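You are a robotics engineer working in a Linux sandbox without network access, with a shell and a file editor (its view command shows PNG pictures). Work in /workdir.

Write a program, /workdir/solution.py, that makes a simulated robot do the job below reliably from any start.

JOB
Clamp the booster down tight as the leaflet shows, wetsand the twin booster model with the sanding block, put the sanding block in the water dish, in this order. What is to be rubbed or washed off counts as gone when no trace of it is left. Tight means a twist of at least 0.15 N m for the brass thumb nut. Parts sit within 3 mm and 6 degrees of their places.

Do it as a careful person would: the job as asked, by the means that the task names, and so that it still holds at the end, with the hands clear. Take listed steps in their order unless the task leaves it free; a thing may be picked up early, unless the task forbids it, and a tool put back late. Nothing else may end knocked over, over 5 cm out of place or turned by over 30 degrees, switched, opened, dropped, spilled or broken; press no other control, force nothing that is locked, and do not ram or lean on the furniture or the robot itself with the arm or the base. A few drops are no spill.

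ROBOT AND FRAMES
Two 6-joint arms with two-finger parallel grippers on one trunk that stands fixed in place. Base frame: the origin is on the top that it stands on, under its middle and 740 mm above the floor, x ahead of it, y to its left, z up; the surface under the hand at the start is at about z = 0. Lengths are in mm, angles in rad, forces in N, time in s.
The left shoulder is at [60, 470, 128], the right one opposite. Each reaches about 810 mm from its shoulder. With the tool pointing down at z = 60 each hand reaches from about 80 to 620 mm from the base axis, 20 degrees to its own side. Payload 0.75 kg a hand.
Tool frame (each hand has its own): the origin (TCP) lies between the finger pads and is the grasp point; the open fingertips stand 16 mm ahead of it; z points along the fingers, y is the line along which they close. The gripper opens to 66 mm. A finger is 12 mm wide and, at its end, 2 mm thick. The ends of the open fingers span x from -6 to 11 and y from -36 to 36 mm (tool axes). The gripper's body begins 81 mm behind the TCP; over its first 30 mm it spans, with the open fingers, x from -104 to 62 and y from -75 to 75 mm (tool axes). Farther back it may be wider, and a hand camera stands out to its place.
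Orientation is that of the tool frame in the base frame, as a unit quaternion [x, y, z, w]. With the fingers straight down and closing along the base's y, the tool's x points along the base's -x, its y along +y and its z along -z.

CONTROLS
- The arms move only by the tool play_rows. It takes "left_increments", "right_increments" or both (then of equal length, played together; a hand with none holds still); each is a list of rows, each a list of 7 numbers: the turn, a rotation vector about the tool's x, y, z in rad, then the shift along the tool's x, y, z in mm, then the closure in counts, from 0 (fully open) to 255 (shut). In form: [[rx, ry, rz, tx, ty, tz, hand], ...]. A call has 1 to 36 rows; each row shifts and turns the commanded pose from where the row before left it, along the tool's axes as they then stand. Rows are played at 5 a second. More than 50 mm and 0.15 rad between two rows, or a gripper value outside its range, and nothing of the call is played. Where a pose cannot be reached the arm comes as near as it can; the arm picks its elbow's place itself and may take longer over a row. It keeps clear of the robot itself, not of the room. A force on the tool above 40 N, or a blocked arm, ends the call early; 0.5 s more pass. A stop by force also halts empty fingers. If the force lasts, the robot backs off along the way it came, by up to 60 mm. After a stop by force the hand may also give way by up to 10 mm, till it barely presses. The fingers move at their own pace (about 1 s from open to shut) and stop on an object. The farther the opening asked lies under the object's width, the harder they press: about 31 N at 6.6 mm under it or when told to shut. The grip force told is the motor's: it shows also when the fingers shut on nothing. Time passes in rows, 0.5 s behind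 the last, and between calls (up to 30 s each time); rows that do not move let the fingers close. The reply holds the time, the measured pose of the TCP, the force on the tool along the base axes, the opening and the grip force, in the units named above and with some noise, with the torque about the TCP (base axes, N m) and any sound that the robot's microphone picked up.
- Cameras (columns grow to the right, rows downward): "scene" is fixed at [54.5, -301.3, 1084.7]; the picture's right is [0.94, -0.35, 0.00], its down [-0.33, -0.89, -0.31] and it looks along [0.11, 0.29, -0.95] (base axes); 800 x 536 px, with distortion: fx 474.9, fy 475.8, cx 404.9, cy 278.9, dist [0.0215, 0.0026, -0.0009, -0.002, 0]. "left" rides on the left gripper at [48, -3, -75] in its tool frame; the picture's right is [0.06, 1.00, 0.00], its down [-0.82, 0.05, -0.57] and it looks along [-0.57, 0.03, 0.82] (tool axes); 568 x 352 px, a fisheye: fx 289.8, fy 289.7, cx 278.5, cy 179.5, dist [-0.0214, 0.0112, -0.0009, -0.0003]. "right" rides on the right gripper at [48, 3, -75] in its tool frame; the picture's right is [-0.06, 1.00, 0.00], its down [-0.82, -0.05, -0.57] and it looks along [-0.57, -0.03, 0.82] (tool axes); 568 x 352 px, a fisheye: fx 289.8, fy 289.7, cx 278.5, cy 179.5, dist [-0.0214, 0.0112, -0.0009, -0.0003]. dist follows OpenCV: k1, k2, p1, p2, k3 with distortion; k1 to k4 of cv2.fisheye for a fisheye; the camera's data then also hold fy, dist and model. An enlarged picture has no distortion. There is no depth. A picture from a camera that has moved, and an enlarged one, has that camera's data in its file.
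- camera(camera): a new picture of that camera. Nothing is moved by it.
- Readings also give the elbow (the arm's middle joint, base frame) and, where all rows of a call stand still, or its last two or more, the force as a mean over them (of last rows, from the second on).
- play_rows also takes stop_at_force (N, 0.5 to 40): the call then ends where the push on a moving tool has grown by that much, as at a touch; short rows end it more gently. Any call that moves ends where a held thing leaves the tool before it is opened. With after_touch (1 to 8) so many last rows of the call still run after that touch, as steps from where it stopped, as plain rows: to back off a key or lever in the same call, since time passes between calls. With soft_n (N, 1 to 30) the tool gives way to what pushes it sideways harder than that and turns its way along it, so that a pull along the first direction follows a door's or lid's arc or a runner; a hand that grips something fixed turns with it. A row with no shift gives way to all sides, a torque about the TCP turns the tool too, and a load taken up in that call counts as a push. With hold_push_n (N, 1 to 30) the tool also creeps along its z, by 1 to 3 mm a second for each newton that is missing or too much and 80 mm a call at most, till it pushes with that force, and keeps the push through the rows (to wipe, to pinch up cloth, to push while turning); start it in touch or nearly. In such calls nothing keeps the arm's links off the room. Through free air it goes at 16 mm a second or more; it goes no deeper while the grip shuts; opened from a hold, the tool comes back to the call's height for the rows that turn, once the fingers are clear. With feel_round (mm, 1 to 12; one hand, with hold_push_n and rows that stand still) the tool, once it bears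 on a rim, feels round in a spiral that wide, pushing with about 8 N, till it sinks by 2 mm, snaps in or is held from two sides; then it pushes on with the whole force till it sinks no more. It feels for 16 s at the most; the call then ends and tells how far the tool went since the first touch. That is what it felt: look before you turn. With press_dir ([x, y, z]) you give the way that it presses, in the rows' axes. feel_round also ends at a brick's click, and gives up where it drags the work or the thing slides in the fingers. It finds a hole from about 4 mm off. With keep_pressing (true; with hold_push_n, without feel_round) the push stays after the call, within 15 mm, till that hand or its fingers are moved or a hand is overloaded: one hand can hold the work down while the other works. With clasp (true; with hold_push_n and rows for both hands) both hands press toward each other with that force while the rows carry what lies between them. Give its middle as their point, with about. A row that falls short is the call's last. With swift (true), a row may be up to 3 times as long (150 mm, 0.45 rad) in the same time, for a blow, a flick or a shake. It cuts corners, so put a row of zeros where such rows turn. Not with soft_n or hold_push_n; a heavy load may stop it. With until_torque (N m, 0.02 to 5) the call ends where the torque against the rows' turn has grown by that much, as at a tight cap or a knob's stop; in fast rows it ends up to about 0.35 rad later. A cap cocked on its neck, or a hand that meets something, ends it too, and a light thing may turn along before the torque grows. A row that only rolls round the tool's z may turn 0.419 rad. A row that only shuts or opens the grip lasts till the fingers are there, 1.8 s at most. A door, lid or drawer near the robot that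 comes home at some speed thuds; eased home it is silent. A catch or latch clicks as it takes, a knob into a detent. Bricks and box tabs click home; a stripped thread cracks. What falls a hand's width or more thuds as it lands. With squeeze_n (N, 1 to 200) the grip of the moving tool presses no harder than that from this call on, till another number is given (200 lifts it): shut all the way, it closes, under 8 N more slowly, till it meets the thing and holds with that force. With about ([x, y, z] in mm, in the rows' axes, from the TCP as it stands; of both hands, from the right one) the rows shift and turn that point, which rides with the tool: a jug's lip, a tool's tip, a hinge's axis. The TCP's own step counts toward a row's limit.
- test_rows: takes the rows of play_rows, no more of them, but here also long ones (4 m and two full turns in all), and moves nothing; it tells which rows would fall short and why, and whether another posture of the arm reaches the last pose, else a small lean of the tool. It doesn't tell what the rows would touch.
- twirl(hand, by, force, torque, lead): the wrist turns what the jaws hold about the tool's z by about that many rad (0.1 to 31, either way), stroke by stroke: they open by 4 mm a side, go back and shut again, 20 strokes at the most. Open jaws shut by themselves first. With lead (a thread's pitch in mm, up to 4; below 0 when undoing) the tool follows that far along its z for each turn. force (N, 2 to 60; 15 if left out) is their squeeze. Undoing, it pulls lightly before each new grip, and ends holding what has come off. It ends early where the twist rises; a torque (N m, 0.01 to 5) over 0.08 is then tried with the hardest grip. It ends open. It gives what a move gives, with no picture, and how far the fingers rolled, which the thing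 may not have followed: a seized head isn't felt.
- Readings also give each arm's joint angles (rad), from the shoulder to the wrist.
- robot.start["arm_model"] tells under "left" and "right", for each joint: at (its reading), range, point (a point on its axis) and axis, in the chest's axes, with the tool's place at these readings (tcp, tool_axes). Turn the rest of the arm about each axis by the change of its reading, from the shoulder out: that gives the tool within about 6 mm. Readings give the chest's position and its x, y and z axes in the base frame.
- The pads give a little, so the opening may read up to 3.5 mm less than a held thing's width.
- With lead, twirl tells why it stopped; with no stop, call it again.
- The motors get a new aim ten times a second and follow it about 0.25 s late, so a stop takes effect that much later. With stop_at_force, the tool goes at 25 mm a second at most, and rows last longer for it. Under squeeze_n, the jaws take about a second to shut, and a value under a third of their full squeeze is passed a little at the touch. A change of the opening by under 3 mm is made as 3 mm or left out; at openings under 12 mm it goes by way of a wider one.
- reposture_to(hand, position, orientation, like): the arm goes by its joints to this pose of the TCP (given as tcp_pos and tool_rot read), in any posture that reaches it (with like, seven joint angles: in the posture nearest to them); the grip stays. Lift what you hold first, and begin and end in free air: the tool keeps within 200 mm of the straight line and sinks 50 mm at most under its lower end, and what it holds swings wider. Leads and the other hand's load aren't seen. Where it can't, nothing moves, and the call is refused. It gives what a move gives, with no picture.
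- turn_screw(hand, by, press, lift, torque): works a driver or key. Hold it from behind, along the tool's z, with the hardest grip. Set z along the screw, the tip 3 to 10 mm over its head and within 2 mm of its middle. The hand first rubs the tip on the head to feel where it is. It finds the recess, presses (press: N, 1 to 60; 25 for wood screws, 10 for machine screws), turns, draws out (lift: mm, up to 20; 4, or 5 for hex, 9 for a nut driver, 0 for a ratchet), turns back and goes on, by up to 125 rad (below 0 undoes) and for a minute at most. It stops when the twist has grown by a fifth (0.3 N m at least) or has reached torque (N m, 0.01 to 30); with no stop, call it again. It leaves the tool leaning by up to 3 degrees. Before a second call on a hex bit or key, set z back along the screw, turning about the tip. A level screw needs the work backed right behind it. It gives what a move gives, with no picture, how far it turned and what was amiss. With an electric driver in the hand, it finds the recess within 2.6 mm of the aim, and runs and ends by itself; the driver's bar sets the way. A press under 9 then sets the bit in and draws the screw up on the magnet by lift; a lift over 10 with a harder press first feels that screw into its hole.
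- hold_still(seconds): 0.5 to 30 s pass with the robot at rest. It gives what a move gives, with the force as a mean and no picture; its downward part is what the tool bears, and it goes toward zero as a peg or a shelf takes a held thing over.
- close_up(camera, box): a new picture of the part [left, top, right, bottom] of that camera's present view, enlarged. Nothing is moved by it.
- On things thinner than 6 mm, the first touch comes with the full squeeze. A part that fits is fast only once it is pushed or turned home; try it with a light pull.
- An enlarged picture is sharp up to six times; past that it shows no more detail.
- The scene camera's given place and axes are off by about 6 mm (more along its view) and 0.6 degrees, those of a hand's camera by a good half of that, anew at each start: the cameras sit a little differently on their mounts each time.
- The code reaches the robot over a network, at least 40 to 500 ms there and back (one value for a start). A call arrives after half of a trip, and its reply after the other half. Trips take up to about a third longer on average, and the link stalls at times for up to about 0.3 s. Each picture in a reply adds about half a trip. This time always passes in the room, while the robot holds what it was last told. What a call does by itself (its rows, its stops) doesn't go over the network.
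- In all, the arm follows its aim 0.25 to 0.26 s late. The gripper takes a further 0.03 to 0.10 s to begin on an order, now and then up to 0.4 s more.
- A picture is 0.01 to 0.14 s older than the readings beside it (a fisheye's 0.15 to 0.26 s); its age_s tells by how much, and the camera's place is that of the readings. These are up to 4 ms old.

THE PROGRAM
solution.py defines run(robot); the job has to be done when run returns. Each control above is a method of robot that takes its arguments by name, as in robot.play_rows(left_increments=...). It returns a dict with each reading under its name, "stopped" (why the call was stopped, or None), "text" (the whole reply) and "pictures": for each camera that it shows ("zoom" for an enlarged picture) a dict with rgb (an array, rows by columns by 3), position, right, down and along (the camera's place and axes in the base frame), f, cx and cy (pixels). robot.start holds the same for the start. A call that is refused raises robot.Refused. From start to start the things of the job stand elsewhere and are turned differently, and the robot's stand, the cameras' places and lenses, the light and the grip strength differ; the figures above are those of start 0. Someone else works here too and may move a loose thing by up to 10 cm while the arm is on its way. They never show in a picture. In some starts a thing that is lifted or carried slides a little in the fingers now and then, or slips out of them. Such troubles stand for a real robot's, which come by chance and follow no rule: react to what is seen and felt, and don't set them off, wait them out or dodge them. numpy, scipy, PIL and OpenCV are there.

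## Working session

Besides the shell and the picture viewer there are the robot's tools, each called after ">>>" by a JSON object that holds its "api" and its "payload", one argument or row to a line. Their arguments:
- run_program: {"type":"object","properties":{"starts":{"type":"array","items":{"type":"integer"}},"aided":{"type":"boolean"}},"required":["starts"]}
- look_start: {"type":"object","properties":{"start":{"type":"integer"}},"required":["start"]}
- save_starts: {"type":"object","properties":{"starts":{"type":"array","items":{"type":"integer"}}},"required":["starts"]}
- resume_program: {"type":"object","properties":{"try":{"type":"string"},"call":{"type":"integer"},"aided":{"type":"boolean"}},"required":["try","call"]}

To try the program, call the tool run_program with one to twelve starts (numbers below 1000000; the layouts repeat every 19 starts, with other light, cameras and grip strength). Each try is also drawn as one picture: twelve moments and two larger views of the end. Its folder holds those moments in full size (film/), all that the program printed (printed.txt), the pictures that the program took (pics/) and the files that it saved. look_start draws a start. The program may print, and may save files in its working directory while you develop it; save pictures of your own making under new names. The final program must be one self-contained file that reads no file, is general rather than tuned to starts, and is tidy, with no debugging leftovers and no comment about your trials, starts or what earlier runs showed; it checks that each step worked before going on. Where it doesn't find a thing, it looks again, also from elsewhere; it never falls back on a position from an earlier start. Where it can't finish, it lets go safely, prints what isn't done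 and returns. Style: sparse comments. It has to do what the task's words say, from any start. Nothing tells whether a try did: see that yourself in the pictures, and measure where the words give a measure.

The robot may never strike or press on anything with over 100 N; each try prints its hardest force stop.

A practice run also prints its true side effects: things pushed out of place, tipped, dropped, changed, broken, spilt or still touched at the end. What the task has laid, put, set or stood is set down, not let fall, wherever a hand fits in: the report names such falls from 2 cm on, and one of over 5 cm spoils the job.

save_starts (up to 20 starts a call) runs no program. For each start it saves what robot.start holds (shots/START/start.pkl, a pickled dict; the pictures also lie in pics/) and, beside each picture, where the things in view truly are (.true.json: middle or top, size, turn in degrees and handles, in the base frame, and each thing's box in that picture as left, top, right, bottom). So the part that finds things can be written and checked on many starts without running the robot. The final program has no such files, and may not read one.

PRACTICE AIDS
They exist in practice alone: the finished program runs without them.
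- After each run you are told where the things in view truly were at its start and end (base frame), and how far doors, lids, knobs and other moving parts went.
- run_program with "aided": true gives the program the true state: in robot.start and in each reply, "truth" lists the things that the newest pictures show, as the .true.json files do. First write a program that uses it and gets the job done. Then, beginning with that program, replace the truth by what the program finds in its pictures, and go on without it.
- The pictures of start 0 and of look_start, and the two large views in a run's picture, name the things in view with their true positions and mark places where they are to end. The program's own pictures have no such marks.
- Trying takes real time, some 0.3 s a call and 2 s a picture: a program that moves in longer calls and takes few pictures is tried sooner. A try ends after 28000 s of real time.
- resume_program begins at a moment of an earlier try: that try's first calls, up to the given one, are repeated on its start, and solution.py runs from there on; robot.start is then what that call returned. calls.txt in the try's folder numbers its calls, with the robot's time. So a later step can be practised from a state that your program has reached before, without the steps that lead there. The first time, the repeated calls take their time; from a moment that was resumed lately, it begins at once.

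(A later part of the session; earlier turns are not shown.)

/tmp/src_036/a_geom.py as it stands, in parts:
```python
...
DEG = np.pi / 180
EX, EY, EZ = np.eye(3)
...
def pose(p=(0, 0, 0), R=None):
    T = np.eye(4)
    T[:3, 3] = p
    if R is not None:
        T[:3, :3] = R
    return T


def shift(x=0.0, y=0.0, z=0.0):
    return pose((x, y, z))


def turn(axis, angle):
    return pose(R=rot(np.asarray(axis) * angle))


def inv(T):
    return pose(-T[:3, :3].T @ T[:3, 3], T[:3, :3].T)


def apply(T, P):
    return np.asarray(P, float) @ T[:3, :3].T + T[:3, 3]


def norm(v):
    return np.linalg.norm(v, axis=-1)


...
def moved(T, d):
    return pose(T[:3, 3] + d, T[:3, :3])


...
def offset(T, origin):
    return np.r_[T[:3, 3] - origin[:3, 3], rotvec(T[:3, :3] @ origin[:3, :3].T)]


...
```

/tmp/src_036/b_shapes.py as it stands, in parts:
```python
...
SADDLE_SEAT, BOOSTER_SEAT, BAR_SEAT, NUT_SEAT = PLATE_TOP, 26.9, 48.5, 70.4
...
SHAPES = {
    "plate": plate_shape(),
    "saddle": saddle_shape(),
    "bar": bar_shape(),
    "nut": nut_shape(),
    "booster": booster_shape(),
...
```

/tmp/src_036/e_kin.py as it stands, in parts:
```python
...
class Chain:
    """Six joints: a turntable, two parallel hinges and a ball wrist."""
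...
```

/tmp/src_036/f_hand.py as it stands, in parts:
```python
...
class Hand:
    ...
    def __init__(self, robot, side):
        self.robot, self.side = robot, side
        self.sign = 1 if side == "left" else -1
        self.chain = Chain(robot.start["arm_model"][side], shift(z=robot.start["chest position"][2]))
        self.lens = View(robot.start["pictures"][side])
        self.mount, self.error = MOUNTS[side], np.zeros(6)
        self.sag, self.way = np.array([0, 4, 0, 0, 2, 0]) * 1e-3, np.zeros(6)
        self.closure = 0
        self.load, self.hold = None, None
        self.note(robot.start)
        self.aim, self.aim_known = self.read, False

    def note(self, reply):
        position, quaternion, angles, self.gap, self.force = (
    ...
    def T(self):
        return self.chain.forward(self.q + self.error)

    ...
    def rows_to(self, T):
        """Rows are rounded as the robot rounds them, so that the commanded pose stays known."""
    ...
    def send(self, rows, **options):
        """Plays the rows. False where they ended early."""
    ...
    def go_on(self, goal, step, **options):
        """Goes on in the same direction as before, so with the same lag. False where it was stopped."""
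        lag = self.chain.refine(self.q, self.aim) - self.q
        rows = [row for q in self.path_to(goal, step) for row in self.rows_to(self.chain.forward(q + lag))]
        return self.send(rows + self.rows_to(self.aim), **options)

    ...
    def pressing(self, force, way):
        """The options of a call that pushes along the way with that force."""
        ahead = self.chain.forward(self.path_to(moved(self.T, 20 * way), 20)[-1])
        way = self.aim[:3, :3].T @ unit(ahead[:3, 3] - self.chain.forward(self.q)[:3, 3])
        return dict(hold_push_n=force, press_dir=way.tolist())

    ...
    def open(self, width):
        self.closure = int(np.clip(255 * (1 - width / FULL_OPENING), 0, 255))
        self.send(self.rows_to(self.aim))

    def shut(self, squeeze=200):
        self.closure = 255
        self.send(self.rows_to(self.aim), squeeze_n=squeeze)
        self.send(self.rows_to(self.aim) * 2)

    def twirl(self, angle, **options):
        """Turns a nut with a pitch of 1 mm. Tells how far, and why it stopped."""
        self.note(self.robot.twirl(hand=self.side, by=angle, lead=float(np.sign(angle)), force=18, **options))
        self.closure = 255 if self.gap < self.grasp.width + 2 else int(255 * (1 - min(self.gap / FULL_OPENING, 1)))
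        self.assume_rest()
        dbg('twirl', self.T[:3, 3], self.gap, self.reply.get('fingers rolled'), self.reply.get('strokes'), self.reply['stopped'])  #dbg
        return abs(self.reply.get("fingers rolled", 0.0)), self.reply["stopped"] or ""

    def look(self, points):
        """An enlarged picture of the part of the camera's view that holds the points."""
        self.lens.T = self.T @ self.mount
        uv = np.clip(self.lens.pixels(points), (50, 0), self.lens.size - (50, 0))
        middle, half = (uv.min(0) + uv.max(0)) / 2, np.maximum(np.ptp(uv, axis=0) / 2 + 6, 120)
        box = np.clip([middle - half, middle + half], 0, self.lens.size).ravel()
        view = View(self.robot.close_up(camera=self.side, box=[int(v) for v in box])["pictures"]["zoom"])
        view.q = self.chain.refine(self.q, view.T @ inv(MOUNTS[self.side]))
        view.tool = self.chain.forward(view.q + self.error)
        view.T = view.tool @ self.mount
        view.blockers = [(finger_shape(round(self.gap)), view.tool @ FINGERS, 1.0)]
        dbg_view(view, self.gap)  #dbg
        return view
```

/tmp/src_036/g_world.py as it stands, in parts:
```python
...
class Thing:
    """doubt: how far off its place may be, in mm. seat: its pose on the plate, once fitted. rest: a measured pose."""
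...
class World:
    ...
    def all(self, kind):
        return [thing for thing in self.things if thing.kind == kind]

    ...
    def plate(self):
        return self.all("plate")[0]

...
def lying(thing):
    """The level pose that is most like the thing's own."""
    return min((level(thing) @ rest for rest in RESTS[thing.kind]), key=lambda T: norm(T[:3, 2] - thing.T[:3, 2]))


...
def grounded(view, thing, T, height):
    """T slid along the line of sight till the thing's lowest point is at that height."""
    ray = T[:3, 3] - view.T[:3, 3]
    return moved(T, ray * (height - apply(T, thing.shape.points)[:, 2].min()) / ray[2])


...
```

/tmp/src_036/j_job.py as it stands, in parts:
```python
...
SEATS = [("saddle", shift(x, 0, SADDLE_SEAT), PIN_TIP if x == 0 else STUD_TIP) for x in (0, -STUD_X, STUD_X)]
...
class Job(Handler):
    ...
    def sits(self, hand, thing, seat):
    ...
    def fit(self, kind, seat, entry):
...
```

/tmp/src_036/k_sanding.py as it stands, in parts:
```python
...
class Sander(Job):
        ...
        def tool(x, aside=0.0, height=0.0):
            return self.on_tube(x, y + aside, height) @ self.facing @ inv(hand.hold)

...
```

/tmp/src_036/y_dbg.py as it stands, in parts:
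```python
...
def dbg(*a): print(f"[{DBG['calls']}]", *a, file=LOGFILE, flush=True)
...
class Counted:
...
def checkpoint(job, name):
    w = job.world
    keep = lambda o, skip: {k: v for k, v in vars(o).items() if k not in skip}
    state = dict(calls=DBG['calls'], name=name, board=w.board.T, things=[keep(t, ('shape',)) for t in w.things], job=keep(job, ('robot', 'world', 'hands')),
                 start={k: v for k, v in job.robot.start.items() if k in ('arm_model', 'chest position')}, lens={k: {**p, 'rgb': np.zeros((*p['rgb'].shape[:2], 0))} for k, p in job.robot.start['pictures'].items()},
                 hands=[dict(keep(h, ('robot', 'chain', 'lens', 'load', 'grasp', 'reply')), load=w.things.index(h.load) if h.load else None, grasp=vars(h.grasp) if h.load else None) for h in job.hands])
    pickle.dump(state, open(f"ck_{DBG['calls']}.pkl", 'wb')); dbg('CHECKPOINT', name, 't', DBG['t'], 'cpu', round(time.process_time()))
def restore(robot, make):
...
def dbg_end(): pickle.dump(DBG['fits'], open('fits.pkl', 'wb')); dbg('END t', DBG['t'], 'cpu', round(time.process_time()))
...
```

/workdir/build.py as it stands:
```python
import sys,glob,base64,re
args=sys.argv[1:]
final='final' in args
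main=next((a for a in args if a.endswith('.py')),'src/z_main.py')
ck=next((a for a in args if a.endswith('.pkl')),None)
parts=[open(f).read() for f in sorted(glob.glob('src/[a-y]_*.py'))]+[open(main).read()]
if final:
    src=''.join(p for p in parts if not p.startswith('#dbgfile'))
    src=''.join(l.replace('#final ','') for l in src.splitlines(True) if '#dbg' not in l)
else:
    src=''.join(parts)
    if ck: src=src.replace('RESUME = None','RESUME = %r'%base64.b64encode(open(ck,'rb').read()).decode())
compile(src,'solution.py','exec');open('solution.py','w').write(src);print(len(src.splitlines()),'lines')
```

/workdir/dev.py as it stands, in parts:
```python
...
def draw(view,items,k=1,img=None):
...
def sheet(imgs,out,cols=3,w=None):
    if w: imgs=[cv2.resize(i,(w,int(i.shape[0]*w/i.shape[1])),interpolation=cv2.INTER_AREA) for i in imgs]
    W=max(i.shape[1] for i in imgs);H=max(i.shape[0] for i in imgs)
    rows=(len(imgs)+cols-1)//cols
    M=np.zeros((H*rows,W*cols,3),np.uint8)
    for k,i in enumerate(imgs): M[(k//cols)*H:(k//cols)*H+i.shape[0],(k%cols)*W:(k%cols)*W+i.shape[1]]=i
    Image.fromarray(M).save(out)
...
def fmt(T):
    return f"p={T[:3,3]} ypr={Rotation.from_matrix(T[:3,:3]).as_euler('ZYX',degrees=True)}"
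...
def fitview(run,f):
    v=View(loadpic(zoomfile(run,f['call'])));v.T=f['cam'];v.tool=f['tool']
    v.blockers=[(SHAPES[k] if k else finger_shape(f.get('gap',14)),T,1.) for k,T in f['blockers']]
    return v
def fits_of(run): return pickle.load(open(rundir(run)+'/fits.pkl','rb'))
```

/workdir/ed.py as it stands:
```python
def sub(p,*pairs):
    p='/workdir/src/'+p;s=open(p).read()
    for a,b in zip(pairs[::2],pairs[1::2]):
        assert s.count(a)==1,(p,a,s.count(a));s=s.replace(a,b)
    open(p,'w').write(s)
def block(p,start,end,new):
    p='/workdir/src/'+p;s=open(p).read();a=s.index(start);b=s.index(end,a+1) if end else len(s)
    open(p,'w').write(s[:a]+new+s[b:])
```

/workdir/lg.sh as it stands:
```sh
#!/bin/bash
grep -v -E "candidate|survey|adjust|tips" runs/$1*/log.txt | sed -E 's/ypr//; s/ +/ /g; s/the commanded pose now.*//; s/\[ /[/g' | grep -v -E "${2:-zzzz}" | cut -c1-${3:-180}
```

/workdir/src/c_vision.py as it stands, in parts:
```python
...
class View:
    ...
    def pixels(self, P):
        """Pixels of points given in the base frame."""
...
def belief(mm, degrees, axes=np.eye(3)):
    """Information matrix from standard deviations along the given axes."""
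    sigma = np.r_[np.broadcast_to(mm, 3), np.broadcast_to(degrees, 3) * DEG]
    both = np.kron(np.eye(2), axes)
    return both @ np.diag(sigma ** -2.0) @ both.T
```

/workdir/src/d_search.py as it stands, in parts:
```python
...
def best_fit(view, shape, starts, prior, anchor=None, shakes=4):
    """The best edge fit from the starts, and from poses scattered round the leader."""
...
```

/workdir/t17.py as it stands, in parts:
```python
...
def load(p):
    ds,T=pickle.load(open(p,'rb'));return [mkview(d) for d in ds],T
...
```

```bash
cd /workdir && cat > t23.py <<'E'
from dev import *
for d in sorted(glob.glob('shots/*'),key=lambda p:int(p.split('/')[1])):
    p=pickle.load(open(d+'/start.pkl','rb'))['pictures']['scene'];n=int(d.split('/')[1])
    print(n,n%19,np.round(p['position']).astype(int),np.round(p['along'],2),round(p['f']),p['rgb'].shape[:2],p.get('model'),sep='\t')
E
python t23.py
```

```text
0	0	[  54 -301 1085]	[ 0.1  0.3 -0.9]	475	(536, 800)	radial
1	1	[ 112   17 1075]	[ 0.1 -0.1 -1. ]	558	(536, 800)	radial
2	2	[  -8 -229 1058]	[ 0.2  0.2 -1. ]	564	(536, 800)	radial
3	3	[-134  -92 1066]	[ 0.4 -0.  -0.9]	733	(536, 800)	radial
4	4	[-127 -186 1399]	[ 0.2  0.1 -1. ]	733	(536, 800)	radial
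5	5	[  72  -98 1079]	[ 0.1  0.1 -1. ]	446	(536, 800)	radial
6	6	[ -55 -381 1401]	[ 0.2  0.2 -0.9]	685	(536, 800)	radial
7	7	[ 105 -129 1062]	[ 0.1  0.  -1. ]	506	(536, 800)	radial
8	8	[  60 -354 1045]	[ 0.2  0.3 -0.9]	478	(536, 800)	radial
9	9	[  68 -105 1052]	[ 0.2  0.1 -1. ]	434	(536, 800)	radial
10	10	[ -52  -73 1386]	[ 0.2  0.  -1. ]	733	(536, 800)	radial
11	11	[  92 -267 1099]	[ 0.2  0.2 -1. ]	479	(536, 800)	radial
12	12	[  70  -33 1066]	[ 0.2 -0.  -1. ]	705	(536, 800)	radial
13	13	[  69 -144 1040]	[ 0.2  0.2 -1. ]	443	(536, 800)	radial
14	14	[ 117    9 1063]	[ 0.1 -0.1 -1. ]	587	(536, 800)	radial
15	15	[ -61  139 1400]	[ 0.2 -0.1 -1. ]	714	(536, 800)	radial
16	16	[ -51 -286 1368]	[ 0.2  0.2 -0.9]	654	(536, 800)	radial
17	17	[  48   45 1099]	[ 0.2 -0.  -1. ]	569	(536, 800)	radial
18	18	[ 107 -371 1044]	[ 0.1  0.4 -0.9]	513	(536, 800)	radial
19	0	[ -55 -448 1389]	[ 0.2  0.3 -0.9]	683	(536, 800)	radial
20	1	[ -74 -128 1014]	[ 0.4  0.1 -0.9]	577	(536, 800)	radial
21	2	[  20   34 1100]	[ 0.2 -0.  -1. ]	582	(536, 800)	radial
38	0	[  16 -192 1105]	[ 0.1  0.2 -1. ]	451	(536, 800)	radial
39	1	[ -62   74 1392]	[ 0.2 -0.1 -1. ]	733	(536, 800)	radial
40	2	[  54  -61 1101]	[ 0.1  0.1 -1. ]	547	(536, 800)	radial
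109	14	[-266  608  497]	[ 0.5 -0.7 -0.4]	683	(536, 800)	radial
200	10	[ -64 -254 1362]	[ 0.2  0.2 -0.9]	640	(536, 800)	radial
201	11	[-307 -171 1365]	[ 0.4  0.1 -0.9]	733	(536, 800)	radial
202	12	[-735 2302 1283]	[ 0.4 -0.8 -0.4]	733	(536, 800)	radial
203	13	[  -6  125 1019]	[ 0.3 -0.1 -1. ]	586	(536, 800)	radial
204	14	[-181   68 1341]	[ 0.3 -0.1 -0.9]	733	(536, 800)	radial
205	15	[ -30   36 1412]	[ 0.2 -0.  -1. ]	733	(536, 800)	radial
206	16	[  -7  -26 1051]	[ 0.3 -0.  -1. ]	683	(536, 800)	radial
207	17	[ -48 -129 1431]	[ 0.2  0.1 -1. ]	666	(536, 800)	radial
208	18	[  97  146 1101]	[ 0.1 -0.2 -1. ]	624	(536, 800)	radial
209	0	[ -98 -135 1450]	[ 0.2  0.1 -1. ]	730	(536, 800)	radial
210	1	[ -70  -54 1392]	[ 0.3  0.  -1. ]	733	(536, 800)	radial
211	2	[  43   20 1103]	[ 0.1 -0.  -1. ]	612	(536, 800)	radial
212	3	[  -2   16 1095]	[ 0.2 -0.1 -1. ]	501	(536, 800)	radial
213	4	[ -96 -164 1044]	[ 0.3  0.1 -0.9]	634	(536, 800)	radial
214	5	[  85   90 1066]	[ 0.1 -0.1 -1. ]	517	(536, 800)	radial
215	6	[ 102 -180 1098]	[ 0.2  0.2 -1. ]	584	(536, 800)	radial
216	7	[ -43 -208 1386]	[ 0.2  0.1 -1. ]	703	(536, 800)	radial
217	8	[  47 -174 1092]	[ 0.2  0.2 -1. ]	486	(536, 800)	radial
218	9	[ 114 -235 1040]	[ 0.1  0.2 -1. ]	416	(536, 800)	radial
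219	10	[ -65 -225 1367]	[ 0.2  0.2 -0.9]	652	(536, 800)	radial
220	11	[ -45 -124 1446]	[ 0.2  0.  -1. ]	733	(536, 800)	radial
221	12	[ -77   56 1016]	[ 0.3 -0.1 -0.9]	595	(536, 800)	radial
222	13	[-189  919  862]	[ 0.4 -0.7 -0.6]	733	(536, 800)	radial
223	14	[ -48  839 1002]	[ 0.2 -0.7 -0.7]	733	(536, 800)	radial
224	15	[-157  -89 1375]	[ 0.3  0.1 -0.9]	729	(536, 800)	radial
225	16	[ -32 -163 1396]	[ 0.2  0.1 -1. ]	700	(536, 800)	radial
226	17	[  81 -241 1075]	[ 0.1  0.3 -0.9]	488	(536, 800)	radial
227	18	[  46  146 1094]	[ 0.2 -0.2 -1. ]	621	(536, 800)	radial
228	0	[  38 -380 1054]	[ 0.1  0.4 -0.9]	491	(536, 800)	radial
229	1	[  84 -102 1066]	[ 0.2  0.1 -1. ]	530	(536, 800)	radial
230	2	[  27  250 1072]	[ 0.1 -0.2 -1. ]	544	(536, 800)	radial
231	3	[ -96 -498 1389]	[ 0.3  0.3 -0.9]	733	(536, 800)	radial
232	4	[   6  -23 1083]	[ 0.2 -0.  -1. ]	651	(536, 800)	radial
233	5	[-181   36 1372]	[ 0.3 -0.1 -0.9]	733	(536, 800)	radial
234	6	[  92 -300 1081]	[ 0.1  0.2 -1. ]	438	(536, 800)	radial
235	7	[-119 -147 1371]	[ 0.3  0.  -1. ]	733	(536, 800)	radial
236	8	[-158 -147 1405]	[ 0.3  0.1 -0.9]	733	(536, 800)	radial
237	9	[  32 -260 1013]	[ 0.2  0.3 -0.9]	418	(536, 800)	radial
238	10	[ 118 -210 1043]	[ 0.1  0.2 -1. ]	423	(536, 800)	radial
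239	11	[  78 -384 1068]	[ 0.2  0.3 -0.9]	535	(536, 800)	radial
240	12	[ 110  168 1057]	[ 0.1 -0.2 -1. ]	493	(536, 800)	radial
241	13	[  43   -8 1044]	[ 0.2  0.  -1. ]	574	(536, 800)	radial
242	14	[ 111  132 1046]	[ 0.1 -0.2 -1. ]	547	(536, 800)	radial
243	15	[ 110  134 1074]	[ 0.1 -0.1 -1. ]	547	(536, 800)	radial
244	16	[ -69 -120 1019]	[ 0.4  0.1 -0.9]	563	(536, 800)	radial
245	17	[-178 -293 1366]	[ 0.3  0.2 -0.9]	680	(536, 800)	radial
246	18	[  34 -300 1060]	[ 0.2  0.3 -0.9]	493	(536, 800)	radial
247	0	[  95  -69 1130]	[ 0.1  0.1 -1. ]	443	(536, 800)	radial
248	1	[ 111 -309 1026]	[ 0.1  0.3 -0.9]	424	(536, 800)	radial
249	2	[  -2 -215 1064]	[ 0.2  0.2 -1. ]	528	(536, 800)	radial
250	3	[-172   69 1408]	[ 0.3 -0.1 -1. ]	714	(536, 800)	radial
251	4	[ -20 -149 1065]	[ 0.2  0.1 -1. ]	606	(536, 800)	radial
252	5	[  20  -27 1068]	[ 0.2  0.  -1. ]	539	(536, 800)	radial
253	6	[ -48 -270 1056]	[ 0.3  0.2 -0.9]	480	(536, 800)	radial
254	7	[ -71 -352 1357]	[ 0.3  0.2 -0.9]	670	(536, 800)	radial
255	8	[  89 -121 1107]	[ 0.2  0.1 -1. ]	509	(536, 800)	radial
256	9	[ 132 -262 1035]	[ 0.1  0.2 -1. ]	419	(536, 800)	radial
257	10	[  62 -215 1033]	[ 0.2  0.2 -1. ]	422	(536, 800)	radial
258	11	[ -62 -111 1080]	[ 0.2  0.  -1. ]	533	(536, 800)	radial
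```

```bash
cd /workdir && python - <<'E'
from dev import *
sheet([pickle.load(open(f'shots/{n}/start.pkl','rb'))['pictures']['scene']['rgb'] for n in (109,202,222,223)],'v/m.png',2)
# are layouts identical for the same residue?
def truth(n):
    out={}
    for c in ('scene','left','right'):
        j=json.load(open(f'shots/{n}/pics/000_{c}.true.json'))
        j=j['things'] if isinstance(j,dict) and 'things' in j else j
        out[c]=j
    return out
t=truth(2)['scene'];print(type(t));print(str(t)[:600])
E
```

```text
<class 'list'>
[{'name': 'cradle plate', 'centre': [260.0, 0.0, 52.0], 'size': [260.0, 110.0, 88.0], 'yaw': -90.0, 'tilt': 0, 'foot_top_z': [8.0, 96.0], 'box': [372, 175, 503, 310]}, {'name': 'twin booster model', 'centre': [375.0, 250.0, 24.0], 'size': [222.0, 75.0, 33.0], 'yaw': -90.0, 'tilt': 0, 'foot_top_z': [8.0, 41.0], 'box': [350, 71, 448, 165]}, {'name': 'blue saddle', 'centre': [135.0, 103.0, 16.0], 'size': [14.0, 84.0, 21.0], 'yaw': 141.0, 'tilt': 10, 'foot_top_z': [0.0, 32.0], 'box': [347, 219, 358, 265]}, {'name': 'blue saddle', 'centre': [71.0, -88.0, 11.0], 'size': [14.0, 84.0, 21.0], 'yaw': -1
```

View /workdir/v/m.png

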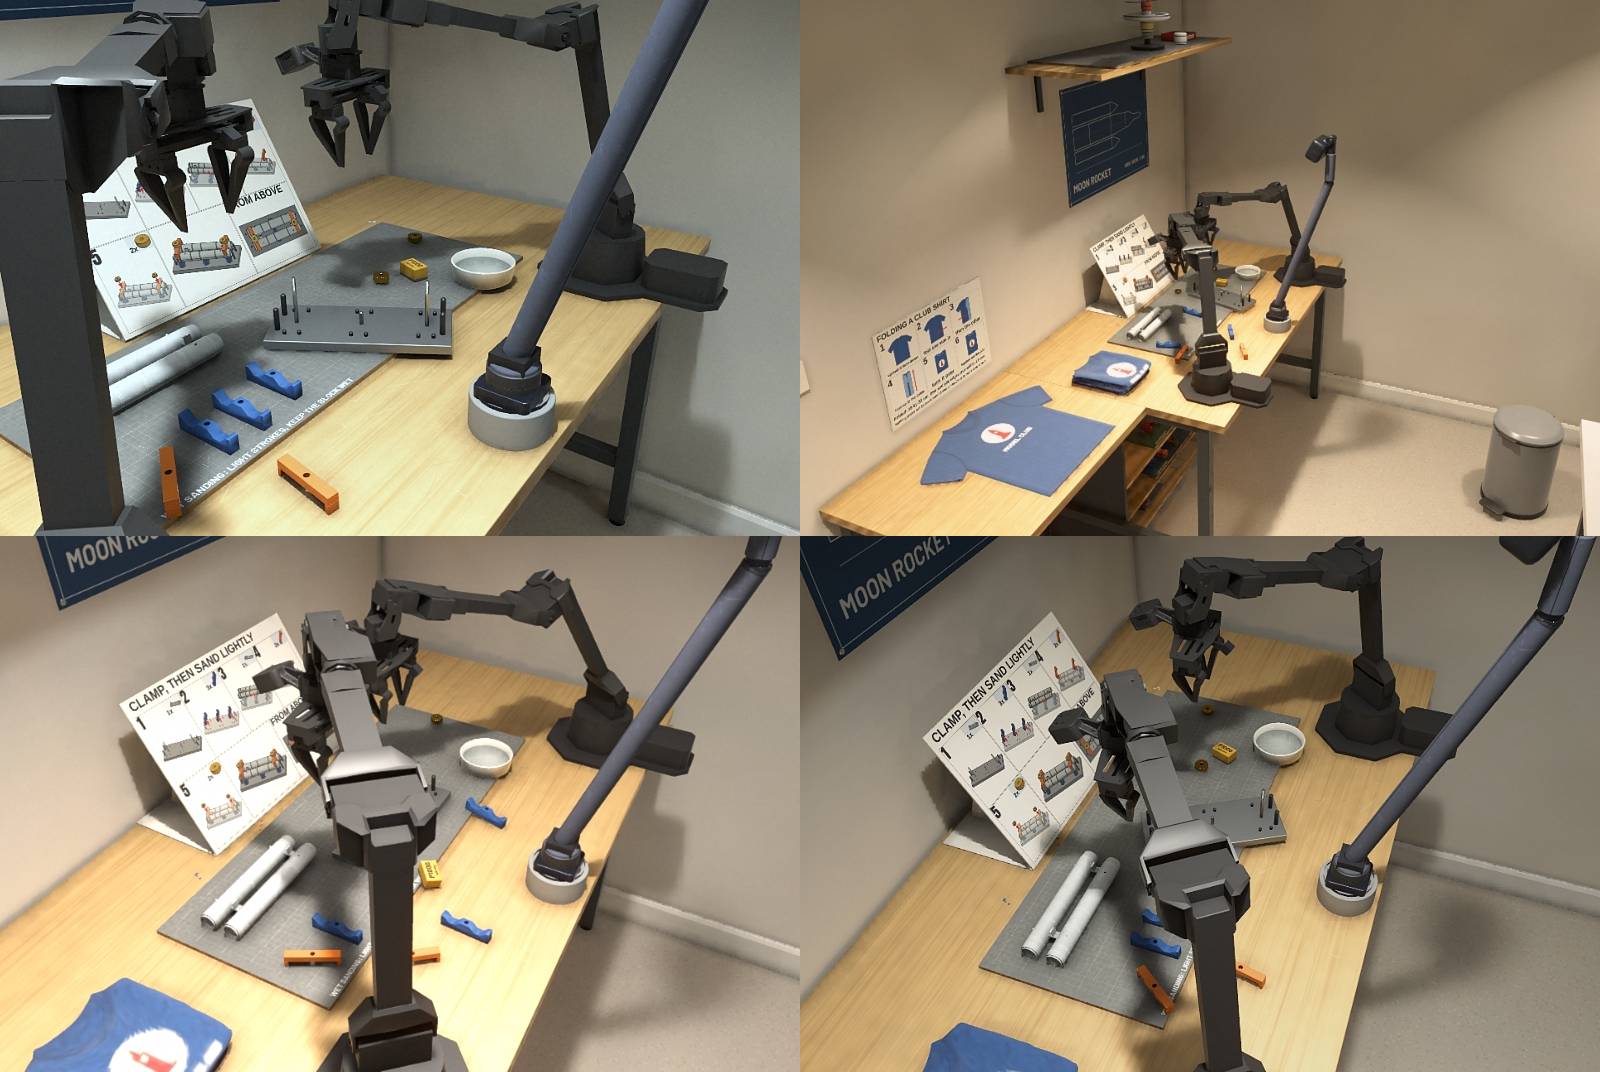

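```bash
cd /workdir && grep -E "^\[(36[89]|37[0-6]|40[3-9])\]" runs/036_start110/log.txt | cut -c1-200; grep -E "^\[(44[5-9]|45[0-5]|48[2-9])\]" runs/036_start101/log.txt | cut -c1-200; cat exp7.py | head -30; python - <<'E'
from dev import *
s=pickle.load(open('/workdir/runs/036_start110/ck_338.pkl','rb'))
for side in ('left','right'):
    c=Chain(s['start']['arm_model'][side],shift(z=128));print(c.axes[5]@c.tool[:3,2], c.wrist, c.span, c.upper,c.fore)
print([ (h['error']/DEG, h['sag']*1e3) for h in s['hands']])
E
```

```text
[368] settle 1 [ 0.1 -0.1  0.7  0.2 -0.1 -0.1]
[369] r {'hold_push_n': 5} at [ 298.  -167.6  105.4] f [-0.2, -1.6, 1.5] gap 25.4 
[369] pressed [ 0.1 -0.1  6.5  0.1 -0.3  0.1]
[370] twirl [ 296.  -166.4  100.9] 40.0 20.595 7 None
[371] twirl [ 294.6 -166.7  103.1] 66.1 9.425 4 None
[372] twirl [ 295.4 -167.5  103.2] 38.7 8.744 5 the twist at the wrist rose to the torque asked for
[373] opened [ 0.8  0.9 -0. ]
[374] resynced [ 0.7  0.6 -0.4]
[375] rose [-0.2  0.2  0. ]
[376] rose [-0.8  0.3 -0.4]
[376] CHECKPOINT fitting a nut t 900.6 cpu 67
[376] direct nut right 0 1.0655726918391082
[403] settle 4 [ 0.3 -0.2 -0.3  0.  -0.3 -0. ]
[404] r {'hold_push_n': 5} at [298.1  19.6 108.7] f [2.2, 6.0, 10.4] gap 24.7 
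[404] pressed [ 0.   0.6  6.4  0.4 -0.5  0.2]
[405] twirl [296.7  20.1  98.8] 39.2 6.999 7 None
[406] twirl [296.1  19.9  98.9] 24.8 0.244 3 the arm has no room for the strokes
[407] twirl [296.4  20.4  86.2] 21.1 2.042 4 the arm has no room for the strokes
[408] twirl [297.8  20.7 125.7] 66.1 0.227 1 the force on the tool changed by as much as was asked; the commanded pose is now the measured one
[409] twirl [297.6  21.2 127.8] 0.0 0.0 0 the jaws are shut, and hold nothing
[409] MISHAP fitting a nut Mishap('the nut does not get tight') 
[445] settle 4 [ 0.2 -0.   0.6  0.  -0.1 -0.1]
[446] r {'hold_push_n': 5} at [ 189.3 -244.9  114.1] f [-1.3, 0.6, 0.5] gap 25.2 
[446] pressed [-0.5  0.1 14.3  0.  -0.1  0. ]
[447] r {'hold_push_n': 5} at [ 188.4 -244.9  106.6] f [-1.7, 0.3, 3.5] gap 24.8 
[447] pressed [-1.4  0.   6.7 -0.   0.   0.1]
[448] twirl [ 188.6 -249.2  102.5] 65.9 12.741 5 None
[449] twirl [ 187.7 -246.    95.6] 65.5 8.744 4 None
[450] twirl [ 189.6 -245.6   88.4] 65.5 3.002 4 None
[451] twirl [ 190.6 -241.5   91. ] 65.9 0.192 2 the twist at the wrist rose to the torque asked for
[452] opened [ 0.3 -0.3  0. ]
[453] resynced [ 0.3 -0.3  0. ]
[454] rose [ 0.6 -0.5  3. ]
[455] rose [-0.5  0.9 -0.4]
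[455] CHECKPOINT fitting a nut t 1101.0 cpu 84
[455] direct nut right 0 0.0
[482] r {'hold_push_n': 5} at [ 371.6 -209.6  108.1] f [-1.0, -0.6, 3.0] gap 25.2 
[482] pressed [-0.2 -0.7  4.2  0.1 -0.1 -0.2]
[483] twirl [ 371.1 -209.2  106.4] 59.8 9.948 7 None
[484] twirl [ 371.  -209.2  105.3] 38.9 15.708 6 None
[485] twirl [ 370.8 -209.4  106.5] 38.9 13.963 8 the twist at the wrist rose to the torque asked for
[486] opened [ 0.  -0.   0.1]
[487] resynced [-0.1 -0.1 -0.1]
[488] rose [-0.  1.  0.]
[489] rose [-1.4  1.8 -3.3]
[489] CHECKPOINT fitting a nut t 1352.0 cpu 87
def run(robot):
    robot=Counted(robot)
    try:
        c=restore(robot,Sander)
        c.facing=c.flip
        hand=next(h for h in c.hands if h.load)
        hand.aim_known=False
        hand.hold=inv(hand.grasp.T);c.check_hold(hand)
        B=c.photograph()
        for zone,push in zip(ZONES,(4,4,6.5,8.5)):
            c.dip(hand);c.rub(hand,*zone,push)
        c.check_hold(hand)
        dbg((100*traces(B,c.photograph())).round().tolist())
    finally: dbg_end()
-0.9999996649010402 [  -0.1   -0.  -199.7] 605.8649382271485 [ 59.5   0.  300. ] [ -0.1  -0.1 300. ]
0.9999996889806586 [  -0.1    0.  -199.7] 605.8311723054576 [ 59.6  -0.  300. ] [  0.  -0. 300.]
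[(array([-0.3, -0. ,  0.1,  1.2, -1.2,  2. ]), array([-1. , 25.7,  5.5,  2. ,  4.1,  2.8])), (array([ 0.6,  0. , -0. , -3.3,  0.3,  0.6]), array([ 0.4, 10.2,  7.6, -1.3,  1. ,  1.6]))]
```

```bash
cd /workdir && python - <<'E'
from ed import *
block('f_hand.py','    def twirl(self','    def look(self','''    def roll(self, angle, step=0.41, **options):
        """Turns the last joint alone, clockwise as seen from behind the tool. False where it was stopped."""
        count = int(abs(angle) / step) + 1
        step = round(float(angle) / count, 3)
        self.aim = self.aim @ turn(EZ, count * step)
        return self.send([[0, 0, step, 0, 0, 0, self.closure]] * count + self.rows_to(self.aim), **options)

    @property
    def rolled(self):
        return -self.sign * self.q[5]

''')
sub('f_hand.py','self.aim, self.aim_known = self.read, False\n\n    def note','self.aim, self.aim_known = self.read, False\n\n    def note')
E
cat > exp8.py <<'E'
def info(hand, home, *a):
    r=hand.reply
    dbg(*a,'roll %.2f'%hand.rolled,'off',offset(hand.T,home)[:3],'f',hand.force,'tq',r[hand.side+'_wrist_torque'],'gap',hand.gap,r[hand.side+'_grip_force'],r['stopped'] or '', r.get('sound',''))
def screw_on(self, hand):
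    nut=hand.T@hand.hold
    top=(self.world.plate.T@shift(z=NUT_SEAT+16+7-11))[2,3]
    home=pose((*nut[:2,3],0),hand.T[:3,:3]); home[2,3]=apply(self.world.plate.T,(*apply(inv(self.world.plate.T),nut[:3,3])[:2],NUT_SEAT+7+16))[2]
    info(hand,home,'start')
    turned=0;hand.quiet=1
    for k in range(14):
        hand.open(38); info(hand,home,' open')
        hand.roll(-2.4-hand.rolled); info(hand,home,' back')
        dz=home[2,3]-hand.T[2,3]
        if k and abs(dz)>1: hand.go_on(moved(hand.T,0.8*dz*EZ),3); info(hand,home,' level')
        hand.shut(18); info(hand,home,' shut')
        a=hand.rolled
        if turned<28:
            ok=hand.roll(2.4-hand.rolled,until_torque=0.2,**(hand.pressing(2,-EZ) if k==0 else {}))
        else:
            for j in range(4):
                ok=hand.roll(1.2,0.15,until_torque=0.25); info(hand,home,'   part')
                if not ok: break
        turned+=hand.rolled-a
        info(hand,home,'STROKE %.1f'%turned)
        if not ok:
            dbg(hand.reply['text'])
            self.robot.hold_still(seconds=1); hand.send(hand.rows_to(hand.aim)*2); info(hand,home,' rest')
            if turned>28:
                hand.open(38); info(hand,home,' open'); hand.roll(-hand.rolled); hand.shut(); info(hand,home,' shut')
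                for j in range(8):
                    ok=hand.roll(0.06,0.03); info(hand,home,'   bit')
                    if abs(hand.reply[hand.side+'_wrist_torque'][2])>0.35: break
                break
    hand.quiet=0
Job.screw_on=screw_on
def run(robot):
    robot=Counted(robot)
    try:
        c=restore(robot,Sander)
        for s in SEATS[-2:]:
            c.fit(*s); checkpoint(c,'nut')
            hand=c.hands[1]
            nut=[t for t in c.world.all('nut') if t.seat is not None and norm(t.seat[:3,3]-s[1][:3,3])<1][0]
            c.sits(hand,nut,nut.seat)
    finally: dbg_end()
E
python build.py exp8.py runs/036_start110/ck_338.pkl
```

```text
1850 lines
```

>>> {"api": "resume_program", "payload": {
  "try": "036_start110",
  "call": 338
}}

```text
start 110: the program crashed; ended at 867 s after 110 calls; force stops 0; side effects: none; picture: runs/040_start110/film.png
truly, at the start (base frame, mm): cradle plate middle [296.0, -70.0, 52.0], turned -90.0 degrees; twin booster model middle [425.0, 200.0, 24.0], turned -90.0 degrees; blue saddle middle [166.0, 77.0, 15.0], turned 72.0 degrees; blue saddle middle [309.0, 207.0, 19.0], turned 169.0 degrees; blue saddle middle [148.0, 229.0, 11.0], turned -95.0 degrees; orange clamp bar middle [213.0, 281.0, 15.0], turned -102.0 degrees; orange clamp bar middle [177.0, 347.0, 11.0], turned 121.0 degrees; brass thumb nut middle [429.0, -29.0, 16.0], turned -1.0 degrees; brass thumb nut middle [438.0, -322.0, 16.0], turned -7.0 degrees; sanding block middle [185.0, -164.0, 17.0], turned -33.0 degrees; wet dish top [167.0, -295.0, 10.0], turned 163.0 degrees; sanding board middle [360.0, -50.0, 4.0], turned -90.0 degrees; water dish middle [165.0, -295.0, 21.0], turned 163.0 degrees; cradle leaflet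 middle [643.0, 13.0, 133.0], turned -91.0 degrees
truly, at the end (base frame, mm): cradle plate middle [306.0, -67.0, 52.0], turned -86.0 degrees; twin booster model middle [306.0, -69.0, 53.0], turned -86.0 degrees; blue saddle middle [306.0, -67.0, 35.0], turned 94.0 degrees; blue saddle middle [314.0, -161.0, 34.0], turned -86.0 degrees; blue saddle middle [299.0, 26.0, 35.0], turned 94.0 degrees; orange clamp bar middle [313.0, -161.0, 70.0], turned -86.0 degrees; orange clamp bar middle [298.0, 26.0, 71.0], turned 95.0 degrees; brass thumb nut middle [313.0, -161.0, 88.0], turned -26.0 degrees; brass thumb nut middle [394.0, -244.0, 16.0], turned -4.0 degrees; sanding block middle [184.0, -164.0, 17.0], turned -32.0 degrees; wet dish top [166.0, -295.0, 10.0], turned 163.0 degrees; folded blue t-shirt middle [387.0, 540.0, 31.0], turned -89.0 degrees; folded blue t-shirt middle [397.0, 544.0, 10.0], turned -91.0 degrees; water dish middle [165.0, -295.0, 21.0], turned 163.0 degrees; sanding board middle [360.0, -50.0, 4.0], turned -90.0 degrees; cradle leaflet middle [643.0, 13.0, 133.0], turned -91.0 degrees
Traceback (most recent call last):
  File "solution.py", line 1846, in run
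    c.fit(*s); checkpoint(c,'nut')
    ~~~~~^^^^
  File "solution.py", line 1569, in fit
    hand, thing, seat = self.bring(kind, seat, entry)
                        ~~~~~~~~~~^^^^^^^^^^^^^^^^^^^
  File "solution.py", line 1548, in bring
    hand, i = self.fetch(thing, [[self.world.plate.T @ s] for s in seats], STUD_TIP + 14 - seat[2, 3])
              ~~~~~~~~~~^^^^^^^^^^^^^^^^^^^^^^^^^^^^^^^^^^^^^^^^^^^^^^^^^^^^^^^^^^^^^^^^^^^^^^^^^^^^^^
  File "solution.py", line 1424, in fetch
    if self.pick(hand, thing, grasp):
       ~~~~~~~~~^^^^^^^^^^^^^^^^^^^^
  File "solution.py", line 1369, in pick
    if norm(self.observe(hand, thing)[:3]) < 12:
            ~~~~~~~~~~~~^^^^^^^^^^^^^
  File "solution.py", line 1222, in observe
    raise Mishap(f"the {thing.kind} is not where it was seen")
<run_path>.Mishap: the nut is not where it was seen
```

```bash
cd /workdir && ls runs | tail -5 && ./lg.sh 040_start110 "settle|resynced|\] rose|opened" 200 | head -120
```

```text
036_start108
036_start109
036_start110
036_start111
040_start110
[338] direct nut right 0 0.5362663032710913
[346] fit nut 0.68/0.81 [432. -34.9 9.6] [-1.2 0.7 1.1] moved [-0.7 -2.3 2.3]
[348] fit nut 0.61/0.80 [432.1 -35.2 9.8] [-2.4 -0.4 1.4] moved [0. -0.2 0.4]
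[352] r {'stop_at_force': 12} at [432.5 -34.5 35.3] f [1.3, 2.7, 1.9] gap 42.5 
[355] shut 25.4 29.0 [0.9 1.7 0.6]
[358] fit nut 0.66/0.57 hold [0.9 0.1 1.3 -0.7 -0.8 -0.1]
[362] fit nut 0.60/0.57 hold [0.8 0. 1.5 -0.2 -1.1 -0. ]
[362] fit plate 0.76/0.18 [299.2 -72.6 10.4] [89.5 -0.1 -0.7] moved [-0.7 0.1 0.9]
[364] fit nut 0.61/0.57 hold [0.9 0.1 1.4 -0.3 -1.1 0. ]
[364] fit plate 0.73/0.17 [299.2 -72.8 10. ] [89.5 -0.1 -0.7] moved [0. -0.2 -0.3]
[367] r {'hold_push_n': 5} at [295.6 -168. 109.8] f [-0.4, -0.9, 4.3] gap 25.4 
[367] pressed [-0.2 -0.1 7.2 -0.2 -0.3 0. ]
[367] start roll -2.21 off [-1.8 -0. 6.5] f [-0.4, -0.9, 4.3] tq [-0.06, 0.02, -0.03] gap 25.4 28.5 
[368] open roll -2.22 off [-2.3 0.5 6.1] f [-0.6, -1.8, 1.7] tq [-0.02, -0.05, 0.03] gap 38.3 0.1 
[369] back roll -2.40 off [-2.2 0.7 5.9] f [-0.8, 0.3, 2.1] tq [0.0, -0.02, -0.03] gap 38.3 0.1 
[371] shut roll -2.40 off [-1.3 -0.1 5.4] f [-0.3, -1.9, 1.5] tq [0.08, -0.17, 0.03] gap 25.0 17.0 
[372] STROKE 4.8 roll 2.39 off [-0.6 -0.5 3.8] f [-0.4, -1.2, 5.8] tq [-0.04, 0.04, 0.08] gap 25.0 16.5 
[373] open roll 2.40 off [-1.7 0.3 2.9] f [-0.8, -0.9, 1.8] tq [-0.06, -0.04, 0.06] gap 38.0 0.0 
[374] back roll -2.40 off [-2.7 0.6 2.1] f [0.6, 0.6, 2.5] tq [-0.12, 0.06, 0.04] gap 38.0 0.0 
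[375] level roll -2.40 off [-2.6 0.7 1.8] f [0.4, 1.1, 2.6] tq [-0.14, 0.1, 0.0] gap 38.0 0.1 
[377] shut roll -2.40 off [-1.8 -0.2 1.1] f [0.9, 1.0, 5.0] tq [-0.1, 0.13, 0.0] gap 25.0 16.5 
[378] STROKE 9.6 roll 2.40 off [-0.5 -1.5 0.2] f [-0.2, -0.8, 1.4] tq [0.01, -0.02, 0.02] gap 25.0 16.3 
[379] open roll 2.40 off [-2.1 -0.2 0.1] f [0.6, 0.7, 0.6] tq [-0.03, 0.05, 0.0] gap 38.0 0.0 
[380] back roll -2.39 off [-2.5 -0.4 -0.3] f [-0.3, -0.6, 1.9] tq [-0.01, 0.07, -0.02] gap 38.0 0.0 
[382] shut roll -2.39 off [-2.6 -0.4 -0.4] f [-0.8, -0.8, 0.6] tq [0.07, -0.08, -0.01] gap 25.0 16.0 
[383] STROKE 14.4 roll 2.38 off [-1.4 -2.2 -0.6] f [1.7, 0.1, 4.9] tq [-0.1, 0.01, 0.05] gap 25.0 16.2 
[384] open roll 2.39 off [-2.3 -1.4 -0.8] f [1.0, 0.0, 1.6] tq [-0.18, 0.08, 0.06] gap 38.0 0.1 
[385] back roll -2.39 off [-2.6 -0.4 -0.9] f [0.8, -0.5, 1.7] tq [0.01, 0.04, -0.03] gap 38.0 0.0 
[387] shut roll -2.39 off [-2.6 -0.6 -1. ] f [-0.6, 0.2, 2.5] tq [-0.18, -0.02, -0.02] gap 25.0 16.9 
[388] STROKE 19.1 roll 2.38 off [-1.9 -1. -1.6] f [-0.2, -1.0, 0.4] tq [0.19, -0.04, -0.01] gap 24.8 16.3 
[389] open roll 2.39 off [-2.4 -1.1 -1.5] f [-1.6, -2.4, 0.3] tq [0.15, -0.15, -0.02] gap 38.0 0.0 
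[390] back roll -2.39 off [-3.1 -0.3 -1.5] f [0.6, -0.2, 0.6] tq [-0.18, 0.13, 0.02] gap 38.0 0.1 
[391] level roll -2.39 off [-3.1 -0.3 -1.5] f [0.5, 1.6, 0.6] tq [-0.04, 0.0, 0.02] gap 38.0 0.0 
[393] shut roll -2.39 off [-2.8 -0.5 -1.4] f [-2.1, -2.9, 0.1] tq [0.23, -0.06, -0.05] gap 25.0 16.1 
[394] STROKE 23.9 roll 2.39 off [-2.4 -1.2 -1.4] f [1.0, -0.6, 0.2] tq [-0.03, -0.05, 0.03] gap 24.8 15.6 
[395] open roll 2.38 off [-2.3 -1.1 -1.4] f [0.7, 1.5, 0.1] tq [-0.16, 0.15, -0.01] gap 38.0 0.0 
[396] back roll -2.39 off [-2.9 -1.3 -1.2] f [1.0, 1.5, 0.1] tq [-0.15, 0.11, -0.04] gap 38.0 0.0 
[397] level roll -2.39 off [-2.9 -1.3 -1.2] f [0.3, -0.4, -0.6] tq [-0.02, 0.04, -0.04] gap 38.0 0.1 
[399] shut roll -2.39 off [-3.3 -0.9 -1. ] f [-0.2, -0.2, -0.7] tq [-0.08, 0.1, -0.01] gap 25.0 16.0 
[400] STROKE 28.7 roll 2.38 off [-2.7 -1. -1. ] f [0.5, -0.8, 0.1] tq [0.08, -0.15, 0.06] gap 24.8 16.0 
[401] open roll 2.39 off [-2.9 -0.9 -0.9] f [2.3, 2.7, -0.9] tq [-0.09, 0.09, 0.02] gap 38.0 0.2 
[402] back roll -2.39 off [-2.9 -0.7 -0.7] f [1.2, 0.2, 0.5] tq [-0.12, 0.09, -0.01] gap 38.0 0.1 
[404] shut roll -2.39 off [-2.9 -0.6 -0.7] f [0.5, 0.3, 0.7] tq [-0.16, 0.12, 0.0] gap 25.0 17.0 
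[405] part roll -1.20 off [-2.8 -0.6 -0.8] f [2.6, 3.0, 0.6] tq [-0.27, 0.17, 0.02] gap 24.8 16.5 
[406] part roll -0.01 off [-2.8 -0.6 -0.8] f [0.8, 2.7, 0.8] tq [-0.16, 0.16, 0.07] gap 24.8 17.2 
[407] part roll 1.19 off [-2.9 -0.5 -0.9] f [1.6, 1.3, 0.4] tq [-0.21, 0.07, 0.05] gap 24.8 16.6 
[408] part roll 2.38 off [-2.8 -0.6 -0.9] f [-0.2, 0.5, 0.0] tq [-0.09, 0.13, 0.07] gap 24.8 16.6 
[408] STROKE 33.5 roll 2.38 off [-2.8 -0.6 -0.9] f [-0.2, 0.5, 0.0] tq [-0.09, 0.13, 0.07] gap 24.8 16.6 
[409] open roll 2.39 off [-3.1 -0.2 -0.6] f [0.6, 0.3, -0.1] tq [0.05, -0.07, 0.03] gap 38.0 0.0 
[410] back roll -2.40 off [-3. -0.6 -0.5] f [0.4, -0.1, 0.1] tq [-0.02, -0.02, 0.03] gap 38.0 0.0 
[412] shut roll -2.40 off [-2.6 -0.7 -0.4] f [-0.8, -2.5, -0.1] tq [0.05, -0.2, 0.0] gap 24.8 16.8 
[413] part roll -1.21 off [-2.6 -0.7 -0.5] f [1.6, 3.5, 1.9] tq [-0.25, 0.21, 0.03] gap 24.8 16.2 
[414] part roll -0.02 off [-2.6 -0.7 -0.5] f [1.6, 1.3, 0.4] tq [-0.13, 0.05, 0.07] gap 24.8 16.7 
[415] part roll 1.19 off [-2.6 -0.7 -0.5] f [1.3, -0.9, 0.2] tq [-0.19, 0.08, 0.03] gap 24.8 16.9 
[416] part roll 2.38 off [-2.8 -0.8 -1. ] f [0.1, -0.7, -0.3] tq [0.01, 0.02, 0.12] gap 24.8 16.1 
[416] STROKE 38.2 roll 2.38 off [-2.8 -0.8 -1. ] f [0.1, -0.7, -0.3] tq [0.01, 0.02, 0.12] gap 24.8 16.1 
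[417] open roll 2.38 off [-3.3 -0.4 -1. ] f [-2.2, -2.5, -2.8] tq [0.14, -0.15, -0.01] gap 38.0 0.0 
[418] back roll -2.39 off [-3.2 -0.8 -0.8] f [-0.8, -0.7, -0.1] tq [-0.08, 0.02, 0.01] gap 38.0 0.1 
[420] shut roll -2.39 off [-3. -0.7 -0.8] f [1.2, 0.0, 0.9] tq [-0.13, 0.11, 0.0] gap 25.0 16.9 
[421] part roll -1.23 off [-3. -0.6 -0.7] f [0.3, -0.7, -0.2] tq [0.03, -0.08, 0.18] gap 24.8 16.4 
[422] part roll -0.03 off [-5.6 -4.5 -1. ] f [-4.1, -6.9, 5.6] tq [0.06, 0.13, 0.28] gap 24.7 16.0 
[423] part roll 1.18 off [-11.8 1.9 -0.8] f [-5.8, -2.3, 1.4] tq [-0.17, 0.19, 0.11] gap 18.2 14.9 
[424] part roll 1.96 off [-11.4 10.4 1.1] f [0.5, -0.1, 0.0] tq [-0.11, -0.01, -0.02] gap 0.0 22.9 stopped in row 6 (right hand): the held thing left the tool; the commanded pose is now the measured o
[424] STROKE 42.6 roll 1.96 off [-11.4 10.4 1.1] f [0.5, -0.1, 0.0] tq [-0.11, -0.01, -0.02] gap 0.0 22.9 stopped in row 6 (right hand): the held thing left the tool; the commanded pose is now the mea
[424] t: 829.8
left_tcp_pos: [276.7, 472.8, 197.1]
left_tool_rot: [0.022, 1.0, 0.011, -0.014]
left_force: [0.3, 0.0, 0.1]
left_wrist_torque: [0.01, -0.01, 0.0]
left_finger_gap: 30.4
left_grip_force: 0.0
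left_joint angles: [0.007, -0.449, 0.0, 2.112, -0.023, 1.508, -0.037]
left_elbow: [-16.1, 471.1, 423.9]
right_tcp_pos: [281.0, -152.7, 104.7]
right_tool_rot: [0.498, 0.866, 0.02, -0.021]
right_force: [0.5, -0.1, 0.0]
right_wrist_torque: [-0.11, -0.01, -0.02]
right_finger_gap: 0.0
right_grip_force: 22.9
right_joint angles: [0.939, 0.141, 0.0, 1.813, 0.051, 1.152, 1.963]
right_elbow: [120.0, -387.9, 416.9]
right joints allow a turn about the tool's z of: [1.047, -4.887]
chest position: [-0.0, 0.1, 127.9]
chest axes: [[1.0, 0.0, 0.0], [0.0, 1.0, 0.0], [0.0, 0.0, 1.0]]
stopped in row 6 (right hand): the held thing left the tool; the commanded pose is now the measured one
[426] rest roll 1.96 off [-11.4 10.5 1. ] f [-0.8, 0.6, -0.1] tq [-0.09, 0.0, 0.04] gap 0.0 22.9 
[427] open roll 1.97 off [-10.8 9.8 1. ] f [-0.4, -1.2, 0.1] tq [-0.05, 0.05, 0.0] gap 38.0 0.1 
[430] shut roll 0.01 off [3.6 -8.7 0.7] f [0.5, -12.5, 6.7] tq [-0.29, 0.11, -0.07] gap 0.0 20.9 
[431] bit roll 0.06 off [3.4 -8.3 0.7] f [0.3, -12.2, 3.0] tq [-0.23, 0.06, -0.01] gap 0.0 21.0 
[432] bit roll 0.12 off [3. -8.1 0.6] f [0.0, -12.1, 3.2] tq [-0.3, 0.05, 0.02] gap 0.0 20.9 
[433] bit roll 0.18 off [2.8 -7.7 0.6] f [-1.4, -15.3, 3.4] tq [-0.19, -0.02, 0.04] gap 0.0 21.3 
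[434] bit roll 0.23 off [2.5 -7.3 0.9] f [0.3, -12.0, 3.9] tq [-0.25, 0.02, 0.02] gap 0.0 21.2 
[435] bit roll 0.31 off [2.3 -6.8 0.9] f [0.9, -11.0, 6.9] tq [-0.24, 0.17, -0.02] gap 0.0 20.8 
[436] bit roll 0.35 off [2.1 -6.5 0.8] f [1.1, -11.2, 4.9] tq [-0.3, 0.04, -0.02] gap 0.0 21.3 
[437] bit roll 0.41 off [-11.8 9.7 1.5] f [-0.5, -0.5, 0.8] tq [-0.17, 0.09, 0.07] gap 0.0 21.0 
[438] bit roll 0.48 off [-11.1 9.7 1.8] f [0.4, 0.4, 0.8] tq [-0.16, 0.08, 0.02] gap 0.0 21.0 
[442] CHECKPOINT nut t 858.6 cpu 5
[443] fit nut 0.09/0.78 seat [0.6 -1.1 -0.6 0. 0.2 -0.1]
[443] direct nut right 0 0.7729415008252261
[448] fit nut 0.02/0.81 [426.5 -344.2 8.5] [-0.3 -3.9 -3.4] moved [-14.7 -14.9 0.9]
[448] END t 866.1 cpu 7
```

```bash
cd /workdir && python - <<'E'
from dev import *
F=[f for f in fits_of('036_start101') if f['kind']=='block']
ims=[]
for f in F:
    if f['call'] in (499,501,562,564):
        v=fitview('036_start101',f)
        uv=v.pixels(apply(f['T'],SHAPES['block'].centre)).astype(int)
        th=Thing('block',f['T']);L=grounded(v,th,pose(th.centre,lying(th)[:3,:3])@pose(-th.shape.centre),0 if f['call']<550 else 8)
        g=best_fit(v,th.shape,[L],belief((10,10,2),(.7,.7,6)),L);print(f['score'],g.score,fmt(g.T))
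        im=draw(v,[(SHAPES['block'],f['T']),(SHAPES['block'],g.T)])
        ims.append(cv2.resize(im[max(uv[1]-170,0):uv[1]+170,max(uv[0]-170,0):uv[0]+170],None,fx=1.5,fy=1.5))
sheet(ims,'v/m.png',4)
E
```

```text
0.7625629576470896 0.6632014736038999 p=[  72.  -285.9    1.5] ypr=[52.1 -1.1 -0. ]
0.6416681808823212 0.5577493150872223 p=[  71.9 -286.1    1.4] ypr=[52.1  2.2 -1.2]
0.7849770427427569 0.7060838973929904 p=[ 259.2 -125.8    8.9] ypr=[12.9 -1.9  0.2]
0.6254935153948445 0.7005151362735363 p=[ 258.9 -125.5   10.8] ypr=[12.9  0.  -0.2]
```

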